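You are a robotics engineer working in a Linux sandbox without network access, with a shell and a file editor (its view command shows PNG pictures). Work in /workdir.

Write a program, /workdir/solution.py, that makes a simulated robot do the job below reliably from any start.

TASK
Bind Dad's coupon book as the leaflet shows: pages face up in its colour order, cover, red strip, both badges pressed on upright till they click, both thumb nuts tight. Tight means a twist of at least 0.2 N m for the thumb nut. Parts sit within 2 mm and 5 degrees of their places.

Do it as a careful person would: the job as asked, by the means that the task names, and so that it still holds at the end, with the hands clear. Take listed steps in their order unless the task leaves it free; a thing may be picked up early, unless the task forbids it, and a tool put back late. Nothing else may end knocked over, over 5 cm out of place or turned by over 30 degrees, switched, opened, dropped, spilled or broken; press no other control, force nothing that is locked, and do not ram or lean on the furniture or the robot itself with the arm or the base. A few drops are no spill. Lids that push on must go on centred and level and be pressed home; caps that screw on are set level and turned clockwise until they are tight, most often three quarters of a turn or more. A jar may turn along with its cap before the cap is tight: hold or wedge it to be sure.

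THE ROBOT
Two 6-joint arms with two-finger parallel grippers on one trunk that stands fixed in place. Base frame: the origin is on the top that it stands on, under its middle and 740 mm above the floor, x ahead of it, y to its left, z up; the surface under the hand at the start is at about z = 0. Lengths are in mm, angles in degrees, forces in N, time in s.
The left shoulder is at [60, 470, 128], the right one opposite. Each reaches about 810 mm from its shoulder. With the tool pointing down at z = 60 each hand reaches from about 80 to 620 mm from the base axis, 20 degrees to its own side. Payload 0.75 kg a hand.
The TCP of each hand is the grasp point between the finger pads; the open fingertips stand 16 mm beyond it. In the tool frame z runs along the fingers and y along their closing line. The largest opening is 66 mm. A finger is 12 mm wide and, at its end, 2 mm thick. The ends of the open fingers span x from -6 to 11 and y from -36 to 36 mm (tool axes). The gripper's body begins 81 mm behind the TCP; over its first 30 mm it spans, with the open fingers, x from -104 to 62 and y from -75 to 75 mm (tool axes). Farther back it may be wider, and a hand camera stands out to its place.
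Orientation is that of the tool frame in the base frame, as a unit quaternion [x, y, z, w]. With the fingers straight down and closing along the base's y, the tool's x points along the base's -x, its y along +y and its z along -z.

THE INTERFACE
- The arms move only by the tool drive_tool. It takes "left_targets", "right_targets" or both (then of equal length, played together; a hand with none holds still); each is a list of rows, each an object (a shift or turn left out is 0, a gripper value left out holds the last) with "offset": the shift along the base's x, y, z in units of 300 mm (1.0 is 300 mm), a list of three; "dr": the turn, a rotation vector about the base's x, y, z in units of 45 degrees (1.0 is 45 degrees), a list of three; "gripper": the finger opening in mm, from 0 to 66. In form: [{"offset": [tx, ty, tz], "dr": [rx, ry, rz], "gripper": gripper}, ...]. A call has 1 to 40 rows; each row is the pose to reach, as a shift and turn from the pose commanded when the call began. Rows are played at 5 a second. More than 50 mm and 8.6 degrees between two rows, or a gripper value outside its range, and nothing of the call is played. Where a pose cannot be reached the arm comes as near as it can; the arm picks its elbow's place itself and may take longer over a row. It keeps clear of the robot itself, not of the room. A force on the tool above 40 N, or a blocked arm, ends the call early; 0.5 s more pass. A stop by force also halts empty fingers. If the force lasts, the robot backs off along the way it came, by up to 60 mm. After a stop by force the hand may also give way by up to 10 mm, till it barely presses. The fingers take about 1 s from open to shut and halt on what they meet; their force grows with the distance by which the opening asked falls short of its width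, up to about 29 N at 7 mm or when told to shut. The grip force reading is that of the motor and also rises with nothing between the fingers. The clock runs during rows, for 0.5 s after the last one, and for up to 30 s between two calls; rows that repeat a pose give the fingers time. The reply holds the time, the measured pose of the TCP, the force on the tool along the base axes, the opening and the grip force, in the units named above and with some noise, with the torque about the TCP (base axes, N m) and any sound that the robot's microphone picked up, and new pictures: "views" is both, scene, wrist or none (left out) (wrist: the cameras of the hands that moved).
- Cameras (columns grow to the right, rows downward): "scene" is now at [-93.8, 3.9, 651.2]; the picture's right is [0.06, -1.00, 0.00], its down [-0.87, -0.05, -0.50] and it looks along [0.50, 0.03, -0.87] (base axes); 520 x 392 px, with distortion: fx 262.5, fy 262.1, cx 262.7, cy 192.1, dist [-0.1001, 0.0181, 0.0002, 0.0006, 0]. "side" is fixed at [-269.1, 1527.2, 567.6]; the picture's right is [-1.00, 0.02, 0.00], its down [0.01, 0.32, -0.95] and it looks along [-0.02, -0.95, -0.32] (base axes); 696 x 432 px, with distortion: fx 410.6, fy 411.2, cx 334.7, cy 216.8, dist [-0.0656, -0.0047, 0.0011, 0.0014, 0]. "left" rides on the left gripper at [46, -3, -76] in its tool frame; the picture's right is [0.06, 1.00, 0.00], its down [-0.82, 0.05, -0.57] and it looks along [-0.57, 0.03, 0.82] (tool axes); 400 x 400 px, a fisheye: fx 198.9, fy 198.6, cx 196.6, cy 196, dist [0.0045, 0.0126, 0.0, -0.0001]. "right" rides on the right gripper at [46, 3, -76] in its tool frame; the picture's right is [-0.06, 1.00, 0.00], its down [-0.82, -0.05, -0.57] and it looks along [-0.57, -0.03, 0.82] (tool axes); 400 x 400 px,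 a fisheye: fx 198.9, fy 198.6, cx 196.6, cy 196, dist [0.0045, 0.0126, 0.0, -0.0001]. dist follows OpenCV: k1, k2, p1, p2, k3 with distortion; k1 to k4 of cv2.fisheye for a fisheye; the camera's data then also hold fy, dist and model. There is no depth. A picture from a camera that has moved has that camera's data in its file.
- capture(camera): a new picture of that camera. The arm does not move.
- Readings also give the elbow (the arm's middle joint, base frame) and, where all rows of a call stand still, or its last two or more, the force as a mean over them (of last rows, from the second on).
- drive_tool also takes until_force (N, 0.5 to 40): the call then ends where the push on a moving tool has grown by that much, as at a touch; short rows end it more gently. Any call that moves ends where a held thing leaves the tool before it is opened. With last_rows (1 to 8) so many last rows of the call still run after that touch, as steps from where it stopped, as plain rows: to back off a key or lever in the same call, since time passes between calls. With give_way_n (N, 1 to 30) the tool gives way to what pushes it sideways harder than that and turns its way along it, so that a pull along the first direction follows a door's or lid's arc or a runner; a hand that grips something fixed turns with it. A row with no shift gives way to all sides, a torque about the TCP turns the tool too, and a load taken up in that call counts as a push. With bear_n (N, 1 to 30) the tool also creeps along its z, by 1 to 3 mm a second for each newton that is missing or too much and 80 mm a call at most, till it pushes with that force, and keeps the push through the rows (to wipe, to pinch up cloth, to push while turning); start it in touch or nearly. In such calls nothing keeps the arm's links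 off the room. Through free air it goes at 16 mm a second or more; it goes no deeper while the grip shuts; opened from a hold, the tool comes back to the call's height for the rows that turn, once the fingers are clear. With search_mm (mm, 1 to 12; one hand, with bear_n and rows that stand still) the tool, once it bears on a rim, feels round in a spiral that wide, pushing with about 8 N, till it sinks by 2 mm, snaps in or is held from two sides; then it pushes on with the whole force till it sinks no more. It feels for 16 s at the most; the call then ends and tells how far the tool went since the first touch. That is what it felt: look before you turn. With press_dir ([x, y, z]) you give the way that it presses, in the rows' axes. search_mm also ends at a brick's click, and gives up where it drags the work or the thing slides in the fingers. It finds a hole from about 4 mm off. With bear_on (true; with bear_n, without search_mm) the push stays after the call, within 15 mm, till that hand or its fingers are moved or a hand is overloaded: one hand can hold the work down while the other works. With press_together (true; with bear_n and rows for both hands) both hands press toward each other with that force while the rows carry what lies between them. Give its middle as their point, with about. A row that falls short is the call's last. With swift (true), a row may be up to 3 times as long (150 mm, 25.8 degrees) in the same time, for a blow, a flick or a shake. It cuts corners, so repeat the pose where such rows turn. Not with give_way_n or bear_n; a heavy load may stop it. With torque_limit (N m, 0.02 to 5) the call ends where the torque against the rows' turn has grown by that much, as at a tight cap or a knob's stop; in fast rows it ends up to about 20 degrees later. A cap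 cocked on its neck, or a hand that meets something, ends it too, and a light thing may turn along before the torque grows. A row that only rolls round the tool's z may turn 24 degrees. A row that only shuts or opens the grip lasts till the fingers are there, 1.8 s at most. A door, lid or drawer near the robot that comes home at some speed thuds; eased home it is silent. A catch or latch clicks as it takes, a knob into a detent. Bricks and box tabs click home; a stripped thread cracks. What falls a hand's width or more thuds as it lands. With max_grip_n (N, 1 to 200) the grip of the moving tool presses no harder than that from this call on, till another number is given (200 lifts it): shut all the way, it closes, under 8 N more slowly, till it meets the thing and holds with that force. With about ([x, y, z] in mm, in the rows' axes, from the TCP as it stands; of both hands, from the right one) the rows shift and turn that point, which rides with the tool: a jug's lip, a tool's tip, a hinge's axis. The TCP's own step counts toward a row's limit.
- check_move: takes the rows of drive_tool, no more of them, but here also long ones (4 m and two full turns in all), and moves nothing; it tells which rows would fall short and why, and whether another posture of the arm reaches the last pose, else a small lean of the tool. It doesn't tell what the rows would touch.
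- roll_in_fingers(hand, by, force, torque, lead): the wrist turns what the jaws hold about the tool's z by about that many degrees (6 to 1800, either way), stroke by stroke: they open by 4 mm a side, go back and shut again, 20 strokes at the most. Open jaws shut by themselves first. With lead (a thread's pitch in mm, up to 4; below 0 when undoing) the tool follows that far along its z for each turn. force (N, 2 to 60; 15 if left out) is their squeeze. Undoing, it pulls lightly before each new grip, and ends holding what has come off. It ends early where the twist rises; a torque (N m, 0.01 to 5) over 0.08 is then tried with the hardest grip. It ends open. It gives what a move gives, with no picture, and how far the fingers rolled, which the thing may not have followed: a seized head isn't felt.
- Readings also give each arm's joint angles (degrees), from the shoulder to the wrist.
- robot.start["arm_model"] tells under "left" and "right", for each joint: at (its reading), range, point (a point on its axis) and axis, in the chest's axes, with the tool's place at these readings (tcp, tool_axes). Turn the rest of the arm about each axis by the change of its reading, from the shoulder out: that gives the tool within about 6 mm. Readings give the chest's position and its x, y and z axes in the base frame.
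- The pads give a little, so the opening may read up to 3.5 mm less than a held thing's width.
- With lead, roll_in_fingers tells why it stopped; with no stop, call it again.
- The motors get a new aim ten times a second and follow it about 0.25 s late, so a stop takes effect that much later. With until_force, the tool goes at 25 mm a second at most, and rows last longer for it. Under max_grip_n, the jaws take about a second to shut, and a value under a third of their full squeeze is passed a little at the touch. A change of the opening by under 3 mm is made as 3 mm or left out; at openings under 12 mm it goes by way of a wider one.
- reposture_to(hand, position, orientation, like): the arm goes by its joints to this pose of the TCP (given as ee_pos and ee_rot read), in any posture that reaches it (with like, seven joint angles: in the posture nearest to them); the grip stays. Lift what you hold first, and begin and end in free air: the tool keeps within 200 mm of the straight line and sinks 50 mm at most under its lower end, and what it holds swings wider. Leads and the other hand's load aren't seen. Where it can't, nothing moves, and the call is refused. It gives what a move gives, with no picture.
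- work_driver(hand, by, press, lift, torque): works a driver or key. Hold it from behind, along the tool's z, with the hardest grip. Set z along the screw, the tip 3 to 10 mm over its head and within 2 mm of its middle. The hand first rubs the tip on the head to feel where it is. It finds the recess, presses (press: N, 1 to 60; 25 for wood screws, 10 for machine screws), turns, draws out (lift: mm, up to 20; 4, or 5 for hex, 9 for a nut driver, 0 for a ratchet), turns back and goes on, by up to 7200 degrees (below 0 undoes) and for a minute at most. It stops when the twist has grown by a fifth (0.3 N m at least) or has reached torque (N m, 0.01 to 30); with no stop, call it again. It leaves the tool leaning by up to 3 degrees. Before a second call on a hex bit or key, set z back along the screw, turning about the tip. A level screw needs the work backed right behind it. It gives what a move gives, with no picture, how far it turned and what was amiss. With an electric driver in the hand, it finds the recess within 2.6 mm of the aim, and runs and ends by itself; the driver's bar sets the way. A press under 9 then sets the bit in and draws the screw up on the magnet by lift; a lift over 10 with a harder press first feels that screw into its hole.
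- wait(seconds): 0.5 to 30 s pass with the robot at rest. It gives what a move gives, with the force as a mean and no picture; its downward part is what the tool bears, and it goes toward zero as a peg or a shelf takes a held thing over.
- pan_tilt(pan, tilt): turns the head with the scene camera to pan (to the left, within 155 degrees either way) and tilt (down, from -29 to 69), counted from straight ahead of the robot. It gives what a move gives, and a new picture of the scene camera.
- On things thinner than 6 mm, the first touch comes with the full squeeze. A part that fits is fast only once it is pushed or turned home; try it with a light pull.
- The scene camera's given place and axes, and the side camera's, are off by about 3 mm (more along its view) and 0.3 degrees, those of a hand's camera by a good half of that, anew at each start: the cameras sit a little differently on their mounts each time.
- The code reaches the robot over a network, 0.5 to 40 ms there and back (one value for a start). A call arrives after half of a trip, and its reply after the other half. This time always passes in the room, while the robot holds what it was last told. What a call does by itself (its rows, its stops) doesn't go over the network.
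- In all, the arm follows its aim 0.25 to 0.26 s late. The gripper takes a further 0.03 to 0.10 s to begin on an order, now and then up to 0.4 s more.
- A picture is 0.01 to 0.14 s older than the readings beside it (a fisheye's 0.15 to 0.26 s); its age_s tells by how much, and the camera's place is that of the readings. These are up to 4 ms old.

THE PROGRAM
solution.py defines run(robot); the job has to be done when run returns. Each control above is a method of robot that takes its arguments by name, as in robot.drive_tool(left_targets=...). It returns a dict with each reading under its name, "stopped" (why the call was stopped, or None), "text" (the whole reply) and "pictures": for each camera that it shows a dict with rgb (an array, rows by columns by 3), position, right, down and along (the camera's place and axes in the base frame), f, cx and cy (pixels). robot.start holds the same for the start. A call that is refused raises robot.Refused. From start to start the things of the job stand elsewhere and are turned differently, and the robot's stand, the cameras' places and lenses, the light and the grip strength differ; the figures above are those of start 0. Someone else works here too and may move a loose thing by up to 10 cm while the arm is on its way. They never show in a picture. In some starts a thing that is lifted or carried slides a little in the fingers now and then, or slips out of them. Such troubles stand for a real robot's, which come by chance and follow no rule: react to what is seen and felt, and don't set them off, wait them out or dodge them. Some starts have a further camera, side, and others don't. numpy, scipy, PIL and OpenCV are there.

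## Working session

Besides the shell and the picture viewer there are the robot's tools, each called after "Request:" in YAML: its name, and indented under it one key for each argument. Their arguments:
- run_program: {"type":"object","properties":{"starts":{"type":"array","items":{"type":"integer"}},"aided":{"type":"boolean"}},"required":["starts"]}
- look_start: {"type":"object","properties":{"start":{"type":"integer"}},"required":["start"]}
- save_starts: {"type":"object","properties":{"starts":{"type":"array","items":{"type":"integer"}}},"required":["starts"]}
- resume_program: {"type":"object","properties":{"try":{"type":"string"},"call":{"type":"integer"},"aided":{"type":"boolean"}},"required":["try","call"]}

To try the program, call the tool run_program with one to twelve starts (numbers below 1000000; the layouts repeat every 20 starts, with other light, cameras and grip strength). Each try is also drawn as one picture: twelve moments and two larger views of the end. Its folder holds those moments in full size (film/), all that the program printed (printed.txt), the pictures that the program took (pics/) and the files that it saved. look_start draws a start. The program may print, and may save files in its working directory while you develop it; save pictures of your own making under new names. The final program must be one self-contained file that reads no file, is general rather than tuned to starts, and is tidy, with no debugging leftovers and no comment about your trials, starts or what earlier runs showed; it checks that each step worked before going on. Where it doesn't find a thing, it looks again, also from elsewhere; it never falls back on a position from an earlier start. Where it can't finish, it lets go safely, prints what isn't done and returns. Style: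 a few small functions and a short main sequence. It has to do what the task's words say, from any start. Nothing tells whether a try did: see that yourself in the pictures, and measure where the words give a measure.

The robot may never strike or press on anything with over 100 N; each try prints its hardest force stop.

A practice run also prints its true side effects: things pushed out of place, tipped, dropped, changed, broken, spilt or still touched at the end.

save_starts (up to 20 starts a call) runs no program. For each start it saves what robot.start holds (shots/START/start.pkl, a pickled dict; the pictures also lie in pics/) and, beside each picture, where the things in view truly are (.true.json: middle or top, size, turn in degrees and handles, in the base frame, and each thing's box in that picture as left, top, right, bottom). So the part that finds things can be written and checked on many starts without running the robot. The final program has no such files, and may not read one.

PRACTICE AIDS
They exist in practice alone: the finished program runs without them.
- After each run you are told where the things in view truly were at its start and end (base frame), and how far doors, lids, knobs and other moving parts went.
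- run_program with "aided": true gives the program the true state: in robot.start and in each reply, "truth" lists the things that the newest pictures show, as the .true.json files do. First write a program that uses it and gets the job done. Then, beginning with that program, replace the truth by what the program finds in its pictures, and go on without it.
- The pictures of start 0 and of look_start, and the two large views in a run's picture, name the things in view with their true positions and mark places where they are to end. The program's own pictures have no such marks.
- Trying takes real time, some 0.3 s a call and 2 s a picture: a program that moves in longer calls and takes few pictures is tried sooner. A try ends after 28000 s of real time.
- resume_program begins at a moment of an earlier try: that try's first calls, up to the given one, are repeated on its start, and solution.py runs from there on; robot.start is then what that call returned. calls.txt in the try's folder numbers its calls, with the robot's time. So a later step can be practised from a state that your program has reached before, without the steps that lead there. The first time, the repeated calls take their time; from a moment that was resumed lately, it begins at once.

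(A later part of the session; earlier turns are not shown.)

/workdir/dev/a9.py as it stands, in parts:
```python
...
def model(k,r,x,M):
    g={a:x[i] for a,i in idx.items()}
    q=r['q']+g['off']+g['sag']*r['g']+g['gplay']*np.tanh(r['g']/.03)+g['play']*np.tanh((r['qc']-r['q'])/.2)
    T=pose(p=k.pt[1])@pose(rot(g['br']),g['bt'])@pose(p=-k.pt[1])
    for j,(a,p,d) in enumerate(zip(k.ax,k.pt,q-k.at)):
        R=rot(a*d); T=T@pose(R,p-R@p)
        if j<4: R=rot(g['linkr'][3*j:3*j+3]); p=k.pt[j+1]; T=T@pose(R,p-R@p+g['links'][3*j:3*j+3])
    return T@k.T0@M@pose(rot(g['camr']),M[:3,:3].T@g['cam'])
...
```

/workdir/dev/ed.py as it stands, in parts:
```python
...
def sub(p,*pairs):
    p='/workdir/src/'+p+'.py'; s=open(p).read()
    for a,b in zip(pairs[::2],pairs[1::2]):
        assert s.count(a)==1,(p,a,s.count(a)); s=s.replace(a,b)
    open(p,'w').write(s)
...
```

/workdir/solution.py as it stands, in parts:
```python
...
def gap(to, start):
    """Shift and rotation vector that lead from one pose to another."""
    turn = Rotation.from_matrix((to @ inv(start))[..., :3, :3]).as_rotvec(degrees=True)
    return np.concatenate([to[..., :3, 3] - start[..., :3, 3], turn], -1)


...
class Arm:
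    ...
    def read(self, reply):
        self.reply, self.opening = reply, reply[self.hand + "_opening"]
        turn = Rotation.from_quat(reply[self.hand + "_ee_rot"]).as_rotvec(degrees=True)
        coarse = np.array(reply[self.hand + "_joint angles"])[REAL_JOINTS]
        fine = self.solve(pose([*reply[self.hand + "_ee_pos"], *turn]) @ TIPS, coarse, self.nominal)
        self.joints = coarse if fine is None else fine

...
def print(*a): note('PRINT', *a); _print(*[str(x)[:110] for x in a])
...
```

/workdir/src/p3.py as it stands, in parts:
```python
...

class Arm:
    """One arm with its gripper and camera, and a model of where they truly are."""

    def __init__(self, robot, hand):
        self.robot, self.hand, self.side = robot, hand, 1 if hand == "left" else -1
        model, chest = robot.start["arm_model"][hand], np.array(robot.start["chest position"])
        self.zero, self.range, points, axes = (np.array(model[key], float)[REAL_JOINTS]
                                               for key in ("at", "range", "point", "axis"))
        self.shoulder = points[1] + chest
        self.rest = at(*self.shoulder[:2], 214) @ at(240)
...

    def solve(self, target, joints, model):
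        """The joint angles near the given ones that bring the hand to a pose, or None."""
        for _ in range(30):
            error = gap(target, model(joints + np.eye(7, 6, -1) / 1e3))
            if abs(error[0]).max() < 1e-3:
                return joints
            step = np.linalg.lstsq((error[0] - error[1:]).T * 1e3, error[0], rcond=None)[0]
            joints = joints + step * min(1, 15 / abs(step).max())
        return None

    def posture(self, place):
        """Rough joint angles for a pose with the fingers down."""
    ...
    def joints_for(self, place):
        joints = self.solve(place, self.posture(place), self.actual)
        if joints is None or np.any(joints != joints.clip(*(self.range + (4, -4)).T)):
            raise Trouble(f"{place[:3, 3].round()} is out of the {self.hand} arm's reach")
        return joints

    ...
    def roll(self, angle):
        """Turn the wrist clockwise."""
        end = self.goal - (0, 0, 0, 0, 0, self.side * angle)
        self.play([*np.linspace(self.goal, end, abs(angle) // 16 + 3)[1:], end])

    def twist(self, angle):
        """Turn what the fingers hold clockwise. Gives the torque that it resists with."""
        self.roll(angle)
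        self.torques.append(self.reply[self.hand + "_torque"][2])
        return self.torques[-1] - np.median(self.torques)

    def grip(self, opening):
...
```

```bash
cd /workdir && cat src/p5.py; cat dev/build.sh; cat dev/hook.py
```

```text
# ---------------------------------------------------------------- handling

SHEET_IN_HAND = np.array([5, 2, 3, 2, 6, 2])
DISC_IN_HAND = np.array([1.5, 2, 2, 0.3, 0.3, 20])
STACKED = LYING * (1, 1, 0.3, 1, 1, 1)
NUDGES = np.vstack([(0, 0), rosette([0.6] * 3), -rosette([1] * 3), rosette([1.4] * 5)])
RUBS = (4, 0), (-4, 0), (0, 0), (0, 4), (0, -4), (0, 0)
TOUCHING = 11                   # N, as read with the joints' friction
SNUG, TIGHT = 0.1, 0.28         # N m, with a margin over the 0.2 that is asked
STROKE, WRIST_END = 135, 155    # a stroke ends with the flats of a nut where they began


def close_on(arm, part, hand, depth):
    """Grip a part this far below its top, after a last look at where it is."""
    arm.move(hand @ at(z=10), gripper=part.gape)
    before = part.place
    if not sight(arm.look(), part, 10, LYING) or norm(gap(part.place, before)[:2]) > 8:
        raise Trouble(f"the {part.name} has moved")
    arm.settle(at(*gap(part.place, before)[:2], 8) @ hand, 1.2)
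    arm.sink(part.place[2, 3] - depth)
    arm.ease()
    arm.held = inv(arm.place) @ part.place
    arm.grip(0)
    note(" gripped", part.name, arm.opening, arm.held)
    if not holds(arm, part):
        raise Trouble(f"the fingers missed the {part.name}")


def holds(arm, part):
    return abs(arm.opening + 1.5 - part.width) < 3


def check_grip(arm, part, view, spread=None):
    """See how a part sits in the fingers. Tells whether it shows clearly there."""
    if arm.opening < 5:
        raise Trouble(f"the {part.name} has slipped out")
    if spread is None:
        spread = DISC_IN_HAND if part.small else SHEET_IN_HAND
    share, place = refine(view, part, arm.place @ arm.held, spread)
    note("  held", part.name, share, inv(arm.place) @ place)
    if seen := share > 0.72:
        arm.held = inv(arm.place) @ place
    part.place = arm.place @ arm.held
    return seen


def pick(arm, part, seat, attempt):
    """Take a part with the hand turned so that it can reach the seat: a small one by other flats each time."""
    turn = min((at(yaw=yaw + (15 + 60 * attempt) * part.small) for yaw in (0, 180)),
               key=lambda turn: max(abs(arm.wrist(place @ turn)) for place in (part.place, seat)))
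    hand = part.place @ turn @ at(1.5)
    on_rack = not part.small and abs(part.corners()[:, 2] - part.thickness - RACK).max() < 2.2
    arm.travel(at(z=40) @ hand)
    close_on(arm, part, hand, 9 if on_rack else max(6, part.thickness - 2.5))
    if part.small:
        check_grip(arm, part, arm.look(), LYING)
    arm.rise(25, 6)


def release(arm, part):
    arm.ease()
    part.place, arm.held = arm.place @ arm.held, None
    arm.grip(part.gape)
    arm.rise(30, 6)


def lay(arm, part, place):
    """Set a held part down on the table or a tray."""
    arm.travel(at(z=15) @ place @ inv(arm.held))
    check_grip(arm, part, arm.look())
    arm.move(at(z=-1) @ place @ inv(arm.held), stride=3)
    release(arm, part)


def sight_seat(arm, part, book):
    """Look past the held part at the book, from across it. Gives the part's seat."""
    top, base = book.sheets[-1], book.under(part)
    arm.travel(arm.handiest(book.seat(top) @ inv(top.seat) @ at(z=66, yaw=90)) @ at(37))
    view = arm.look()
    if not check_grip(arm, part, view):
        raise Trouble(f"the {part.name} has shifted in the fingers")
    view.hide(part.corners(1))
    book.mask(view, top)
    if not sight(view, top, 20, STACKED):
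        raise Trouble("the book has moved")
    if base is not top:
        view.hide(top.corners(3))
        _, base.place = refine(view, base, book.seat(base), STACKED)
        note("  base", _, gap(base.place, book.seat(base)))
    return book.seat(part, base)


def thread(arm, part, book):
    """Lower the held part until its posts or its stud have entered it."""
    clicks = arm.clicks
    for nudge in NUDGES:
        seat = sight_seat(arm, part, book)
        if part.colour == "brass":
            seat, arm.held = arm.handiest(seat), at(*arm.held[:3, 3])
        hand = seat @ at(*nudge, part.travel) @ inv(arm.held)
        arm.move(at(z=13) @ hand)
        arm.settle(at(z=1.5) @ hand, 0.5)
        arm.sink(hand[2, 3] - 7.5)
        seen = check_grip(arm, part, arm.look())
        note(" PROBE", part.name, part.lift(seat) - part.travel, gap(part.place, seat @ at(*nudge, part.travel)))
        entered = seen and part.lift(seat) < max(part.travel - 4.5, 1)
        if arm.clicks > clicks or entered and part.askew(seat) < 2.2:
            return
        arm.rise(20)
    raise Trouble(f"the {part.name} does not go on")


def press(arm, place, force, rubs=()):
    """Press on a place with the shut fingers, and rub it to and fro. Tells whether it clicked."""
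    place, clicks = arm.handiest(level(place)), arm.clicks
    arm.travel(place @ at(z=20), gripper=0)
    arm.settle(place @ at(z=6), 1.2)
    arm.sink(place[2, 3])
    arm.bear(force)
    arm.move(*(at(*rub) @ arm.actual(arm.goal) for rub in rubs), stride=1.5)
    arm.ease()
    arm.rise(30, 6)
    return arm.clicks > clicks


# ------------------------------------------------------------------- steps

def lay_board(arm, board, book):
    """Lay the back board where both hands reach it."""
    lay(arm, board, book.seat(board))


def slip_on(arm, part, book):
    """Thread a leaf or a nut, lower it as far as it goes, and let it go."""
    thread(arm, part, book)
    arm.sink(book.sheets[-1].place[2, 3] + 1.5)
    release(arm, part)
    part.place = book.seat(part)


def flatten(arm, leaf, book):
    """If a leaf hangs on the posts, rub it down."""
    for attempt in range(6):
        note(" LIFT", leaf.name, leaf.lift(book.seat(leaf)), gap(leaf.place, book.seat(leaf)))
        if leaf.lift(book.seat(leaf)) < 1.6 + 0.3 * attempt:
            return
        press(arm, leaf.place @ at(0, 18 - leaf.seat[1, 3]), TOUCHING, RUBS)
        leaf.place[2, 3] = book.seat(leaf)[2, 3]
        locate(arm, leaf, book)
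    raise Trouble(f"the {leaf.name} does not lie flat")


def add_badge(arm, badge, book):
    """Set a badge upright on its stud, and press it on."""
    clicks = arm.clicks
    thread(arm, badge, book)
    for force in 17, 23, 28:
        if arm.clicks == clicks:
            arm.bear(force)
    release(arm, badge)
    badge.clicked = arm.clicks > clicks
    note(" PRESSED", badge.clicked)


def click_home(arm, badge, book):
    """Press on a badge that has not clicked yet."""
    for force in 28, 32, 35:
        badge.clicked = badge.clicked or press(arm, badge.place, force)
    if not badge.clicked:
        raise Trouble(f"the {badge.name} does not click")


def steady(arm, badge, away):
    """Hold the book down by a badge, with the hand leaning away from the other one."""
    x, y = 1.2 * away + (0, arm.side)
    lean = at(yaw=np.degrees(np.arctan2(y, x))) @ pose([0, 0, 0, 0, 42, 0])
    arm.move(*(at(*badge.place[:3, 3]) @ lean @ at(z=back) for back in (120, 35)), gripper=66)
    arm.learn(0.7)
    if not sight(arm.look(), badge, 25, LEVEL * (1, 1, 1, 5, 5, 1)):
        raise Trouble("the book has moved")
    arm.move(at(z=7) @ at(*badge.place[:3, 3]) @ lean, stride=5, gripper=0)
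    arm.sink(badge.place[2, 3] - 15)
    arm.bear(TOUCHING)
    note("  steadied", gap(arm.place, badge.place), arm.joints)


def stroke(arm, nut, joints):
    """Give a nut one stroke of the wrist, in small steps once it resists. Tells whether it got tight."""
    arm.stay(joints)
    arm.grip(0)
    turned, torques = 0, [0]
    while turned < STROKE:
        step = min(15 if torques[-1] < SNUG else 5, STROKE - turned)
        torques.append(arm.twist(step))
        turned += step
        if sum(torque > TIGHT for torque in torques) == 2:
            note("  twisted", np.array(torques[1:]), arm.opening, arm.place[:3, 3], arm.reply[arm.hand + "_ft_force"], arm.reply[arm.other.hand + "_ee_pos"], arm.reply[arm.other.hand + "_ft_force"])
            return True
    note("  twisted", np.array(torques[1:]), arm.opening, arm.place[:3, 3], arm.reply[arm.hand + "_ft_force"], arm.reply[arm.other.hand + "_ee_pos"], arm.reply[arm.other.hand + "_ft_force"])
    arm.grip(nut.gape)
    arm.roll(-STROKE)
    return False


def screw(arm, nut, badge):
    """Give a nut a few strokes while the other hand holds the book. Tells whether it got tight."""
    x, y = away = unit(gap(badge.place, nut.place)[:2])
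    clear = at(*nut.place[:3, 3], np.degrees(np.arctan2(-y, -x)))   # the gripper's bulk faces away
    start = np.clip(arm.wrist(clear) + STROKE / 2, STROKE - WRIST_END, WRIST_END)
    close_on(arm, nut, clear @ at(yaw=start - arm.wrist(clear)), 7)
    joints = arm.joints
    try:
        steady(arm.other, badge, away)
        return any(stroke(arm, nut, joints) for _ in range(6))
    finally:
        release(arm, nut)
        arm.other.move(*(at(z=12) @ arm.other.place @ at(z=back) for back in (0, 100)), stride=10)
        arm.other.park()


def tighten(arm, nut, book):
    """Screw a nut down until it is tight, and still is at a fresh grip."""
    badge = next(part for part in book.fittings if part.seat[0, 3] * nut.seat[0, 3] < 0)
    tight = []
    for _ in range(7):
        tight.append(screw(arm, nut, badge))
        if tight[-2:] == [True, True]:
            return
        locate(arm, nut, book)
    raise Trouble(f"the {nut.name} does not get tight")


def seated(part, book):
    """Whether a part is on its posts or stud, and the right way round."""
    seat = book.seat(part)
    note(" SEATED?", part.name, gap(part.place, seat))
    entered = part.clicked or part.lift(seat) < part.travel - 2
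    return entered and norm(gap(part.place, seat)[:2]) < 7 and part.askew(seat) < 5


def let_go(arm, part, origin):
    """After trouble, lay back what the hand holds in the air, and get clear."""
    with suppress(Trouble):
        if arm.held is not None and holds(arm, part) and (arm.place @ arm.held)[2, 3] - part.thickness > 42:
            lay(arm, part, origin)
    if arm.held is not None:
        release(arm, part)


def fit(arms, part, book, add, fasten):
    """Add a part to the book, see that it sits in its place, and fasten it."""
    origin = part.place
    for attempt in range(6):
        arm = min(arms, key=lambda arm: norm(arm.shoulder - part.place[:3, 3]) + 80 * arm.parked)
        note("=====", part.name, arm.hand, arm.reply["clock"])
        try:
            arm.other.park()
            locate(arm, part, book)
            if apart := norm(gap(part.place, book.seat(part) @ inv(part.seat))[:2]) > 90:
                origin = part.place
            if book.bound and (apart or part.small):
                locate_book(arm, book)
            if not (seated(part, book) or part.clicked):
                pick(arm, part, book.seat(part), attempt)
                add(arm, part, book)
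                locate(arm, part, book)
            if seated(part, book):
                return fasten and fasten(arm, part, book)
        except Trouble as trouble:
            print(f"{part.name}: {trouble}")
            let_go(arm, part, origin)
    raise Trouble(f"the {part.name} does not get into its place")


def run(robot):
    left, right = arms = Arm(robot, "left"), Arm(robot, "right")
    left.other, right.other = right, left
    board, leaves, badges, nuts = make_parts()
    loose = [board, *leaves, *badges, *nuts]
    try:
        survey(arms, loose)
        book = Book(loose)
        for parts, add, fasten in (([board], lay_board, None), (leaves, slip_on, flatten),
                                   (badges, add_badge, click_home), (nuts, slip_on, tighten)):
            for part in parts:
                checkpoint(arms, book)
                fit(arms, part, book, add, fasten)
                book.bound.append(loose.pop(0))
        print("The book is bound.")
    except (Trouble, robot.Refused) as trouble:
        print(f"Not done: {', '.join(part.name for part in loose)} ({trouble}).")
    for arm in arms:
        with suppress(Trouble):
            arm.park()
#!/bin/bash
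# usage: build.sh [extra dev files]  -> solution.py
cd /workdir; cat src/p?.py > dev/core.py; cat dev/core.py "$@" > solution.py


import pickle, traceback
np.set_printoptions(precision=2, suppress=True, linewidth=200)
LOG = []; NOTES = []; CHECK = {}; KNOWN = ['', 'clock', 'chest position', 'chest axes', 'head pan, tilt', 'truth', 'pictures', 'text', 'stopped', 'stops so far']
def note(*a):
    NOTES.append(' '.join(str(x) for x in [len(LOG), *[gap(x, np.eye(4)) if getattr(x, "shape", 0) == (4, 4) else round(float(x), 2) if isinstance(x, (float, np.floating)) else x for x in a]]))
_print = print
def print(*a): note('PRINT', *a); _print(*[str(x)[:110] for x in a])
def checkpoint(arms, book):
    L = lambda a: None if a is None else np.round(a, 6).tolist()
    CHECK[len(book.bound)] = dict(call=len(LOG), bound=len(book.bound), site=L(book.site), places=[L(p.place) for p in book.bound + book.loose],
        arms=[{k: L(getattr(a, k)) for k in ('errors', 'mount', 'drag', 'lead', 'goal', 'aim')} for a in arms])
    note('CHECKPOINT', len(book.bound))
FITS = []; _refine = refine
def refine(view, part, guess, spread):
    out = _refine(view, part, guess, spread)
    FITS.append((len(LOG), dict(picture=view.picture, camera=view.camera.copy(), clear=np.packbits(view.clear), joints=view.joints), part.name, guess, spread, out)); return out
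class Spy:
    def __init__(s, robot): s.robot, s.start, s.Refused = robot, robot.start, robot.Refused
    def __getattr__(s, name):
        def call(**kw):
            r = getattr(s.robot, name)(**kw); LOG.append((name, kw, r))
            if r['stopped']: note('STOPPED', r['stopped'])
            for l in r['text'].split('\n'):
                if l.split(':')[0] not in KNOWN and not l.startswith(('left_', 'right_', 'stopped')) and 'picture' not in l and 'joints allow' not in l: note('TEXT', l[:300])
            return r
        return call
def slim():
    for _, _, r in LOG:
        for p in r['pictures'].values(): p['rgb'] = cv2.imencode('.jpg', p['rgb'], [1, 97])[1]
_run = run
def run(robot):
    try: _run(Spy(robot))
    except Exception: note(traceback.format_exc()); _print(traceback.format_exc()[-400:])
    finally:
        slim(); pickle.dump((robot.start, LOG, FITS), open('log.pkl', 'wb')); pickle.dump(CHECK, open('check.pkl', 'wb')); open('notes.txt', 'w').write('\n'.join(NOTES) + '\n')
```

```bash
cd /workdir && cat dev/ed.py && cat > dev/final.sh <<'EOF'
#!/bin/bash
# the program without its notes -> solution.py
cd /workdir; cat src/p?.py | grep -vE '^\s*(note|checkpoint)\(' > solution.py
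python3 - <<'PY'
import ast, re, builtins
src = open('/workdir/solution.py').read()
tree = ast.parse(src)
ns = {}; exec(compile(src, 'solution.py', 'exec'), ns)
names = [n.id for n in ast.walk(tree) if isinstance(n, ast.Name) and isinstance(n.ctx, ast.Load)]
attrs = [n.attr for n in ast.walk(tree) if isinstance(n, ast.Attribute) and isinstance(n.ctx, ast.Load)]
for n in ast.walk(tree):
    if isinstance(n, (ast.FunctionDef, ast.ClassDef)) and n.name not in names + attrs: print('unused def', n.name)
    if isinstance(n, ast.Attribute) and isinstance(n.ctx, ast.Store) and n.attr not in attrs: print('unused attr', n.attr)
for k in ns:
    if k not in names and k not in ('__builtins__', '__doc__'): print('unused global', k)
for f in ast.walk(tree):
    if isinstance(f, ast.FunctionDef):
        loads = {n.id for n in ast.walk(f) if isinstance(n, ast.Name) and isinstance(n.ctx, ast.Load)}
        stores = {n.id for n in ast.walk(f) if isinstance(n, ast.Name) and isinstance(n.ctx, ast.Store)} | {a.arg for a in f.args.args}
        for s in stores - loads - {'_'}: print('unused local', f.name, s)
allstores = {n.id for n in ast.walk(tree) if isinstance(n, ast.Name) and isinstance(n.ctx, ast.Store)} | {a.arg for a in ast.walk(tree) if isinstance(a, ast.arg)} | {n.name for n in ast.walk(tree) if isinstance(n, (ast.FunctionDef, ast.ExceptHandler))}
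for n in set(names) - allstores - set(ns) - set(dir(builtins)): print('undefined', n)
print(len(src.splitlines()), 'lines, longest', max(map(len, src.splitlines())))
PY
EOF
chmod +x dev/final.sh && dev/final.sh
```

```text
import re
def sub(p,*pairs):
    p='/workdir/src/'+p+'.py'; s=open(p).read()
    for a,b in zip(pairs[::2],pairs[1::2]):
        assert s.count(a)==1,(p,a,s.count(a)); s=s.replace(a,b)
    open(p,'w').write(s)
def put(p,name,text):
    "replace a def (top level or method) by text"
    p='/workdir/src/'+p+'.py'; s=open(p).read()
    m=re.search(r'^( *)def '+name+r'\(.*?\n(?=\n+(?!\1 )(?: *\S|\Z)|\Z)',s,re.S|re.M); assert m,name
    open(p,'w').write(s[:m.start()]+text.strip('\n')+'\n'+s[m.end():] if text else s[:m.start()]+s[m.end():].lstrip('\n'))
unused def run
unused def __init__
unused def __init__
unused def __init__
unused global run
unused local click_home book
unused local solve self
1034 lines, longest 116
```

```bash
cd /workdir && PYTHONPATH=$PYTHONPATH:dev python3 - <<'EOF'
from ed import *
sub('p5', """        if tight[-2:] == [True, True]:
            return
""", """        if tight[-2:] == [True, True]:
            print(f"{nut.name}: tight at {arm.resistance:.2f} N m")
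            return
""",
"""        torques.append(arm.twist(step))
""", """        arm.twist(step)
        torques.append(arm.resistance)
""")
sub('p3', '''        """Turn what the fingers hold clockwise. Gives the torque that it resists with."""
        self.roll(angle)
        self.torques.append(self.reply[self.hand + "_torque"][2])
        return self.torques[-1] - np.median(self.torques)
''', '''        """Turn what the fingers hold clockwise."""
        self.roll(angle)
        self.torques.append(self.reply[self.hand + "_torque"][2])

    @property
    def resistance(self):
        """The torque that the last twist met, without the wrist's own friction."""
        return self.torques[-1] - np.median(self.torques)
''',
'''    def solve(self, target, joints, model):
        """The joint angles near the given ones that bring the hand to a pose, or None."""
        for _ in range(30):
            error = gap(target, model(joints + np.eye(7, 6, -1) / 1e3))
            if abs(error[0]).max() < 1e-3:
                return joints
            step = np.linalg.lstsq((error[0] - error[1:]).T * 1e3, error[0], rcond=None)[0]
            joints = joints + step * min(1, 15 / abs(step).max())
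        return None

''', '',
'''class Arm:
''', '''def solve(target, joints, model):
    """The joint angles near the given ones that bring a model's hand to a pose, or None."""
    for _ in range(30):
        error = gap(target, model(joints + np.eye(7, 6, -1) / 1e3))
        if abs(error[0]).max() < 1e-3:
            return joints
        step = np.linalg.lstsq((error[0] - error[1:]).T * 1e3, error[0], rcond=None)[0]
        joints = joints + step * min(1, 15 / abs(step).max())
    return None


class Arm:
''')
s=open('src/p3.py').read().replace('self.solve(','solve('); open('src/p3.py','w').write(s)
EOF
grep -n "solve(" src/*.py; dev/final.sh; grep -n "note\|checkpoint\|open(" solution.py; df -h /workdir | tail -1; du -sh runs
```

```text
src/p1.py:65:        values = values - np.linalg.solve(weighted @ slope.T + np.diag(prior),
src/p3.py:16:def solve(target, joints, model):
src/p3.py:69:        joints = solve(place, self.posture(place), self.actual)
src/p3.py:86:        fine = solve(pose([*reply[self.hand + "_ee_pos"], *turn]) @ TIPS, coarse, self.nominal)
src/p3.py:159:            straight = solve(place, joints, self.actual)
unused def run
unused def __init__
unused def __init__
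unused def __init__
unused global run
unused local click_home book
1041 lines, longest 116
676:    """Look for a part at and near its last place. If it shows clearly, note its place."""
/dev/vda        252G  2.5G   79G   3% /
927M	runs
```

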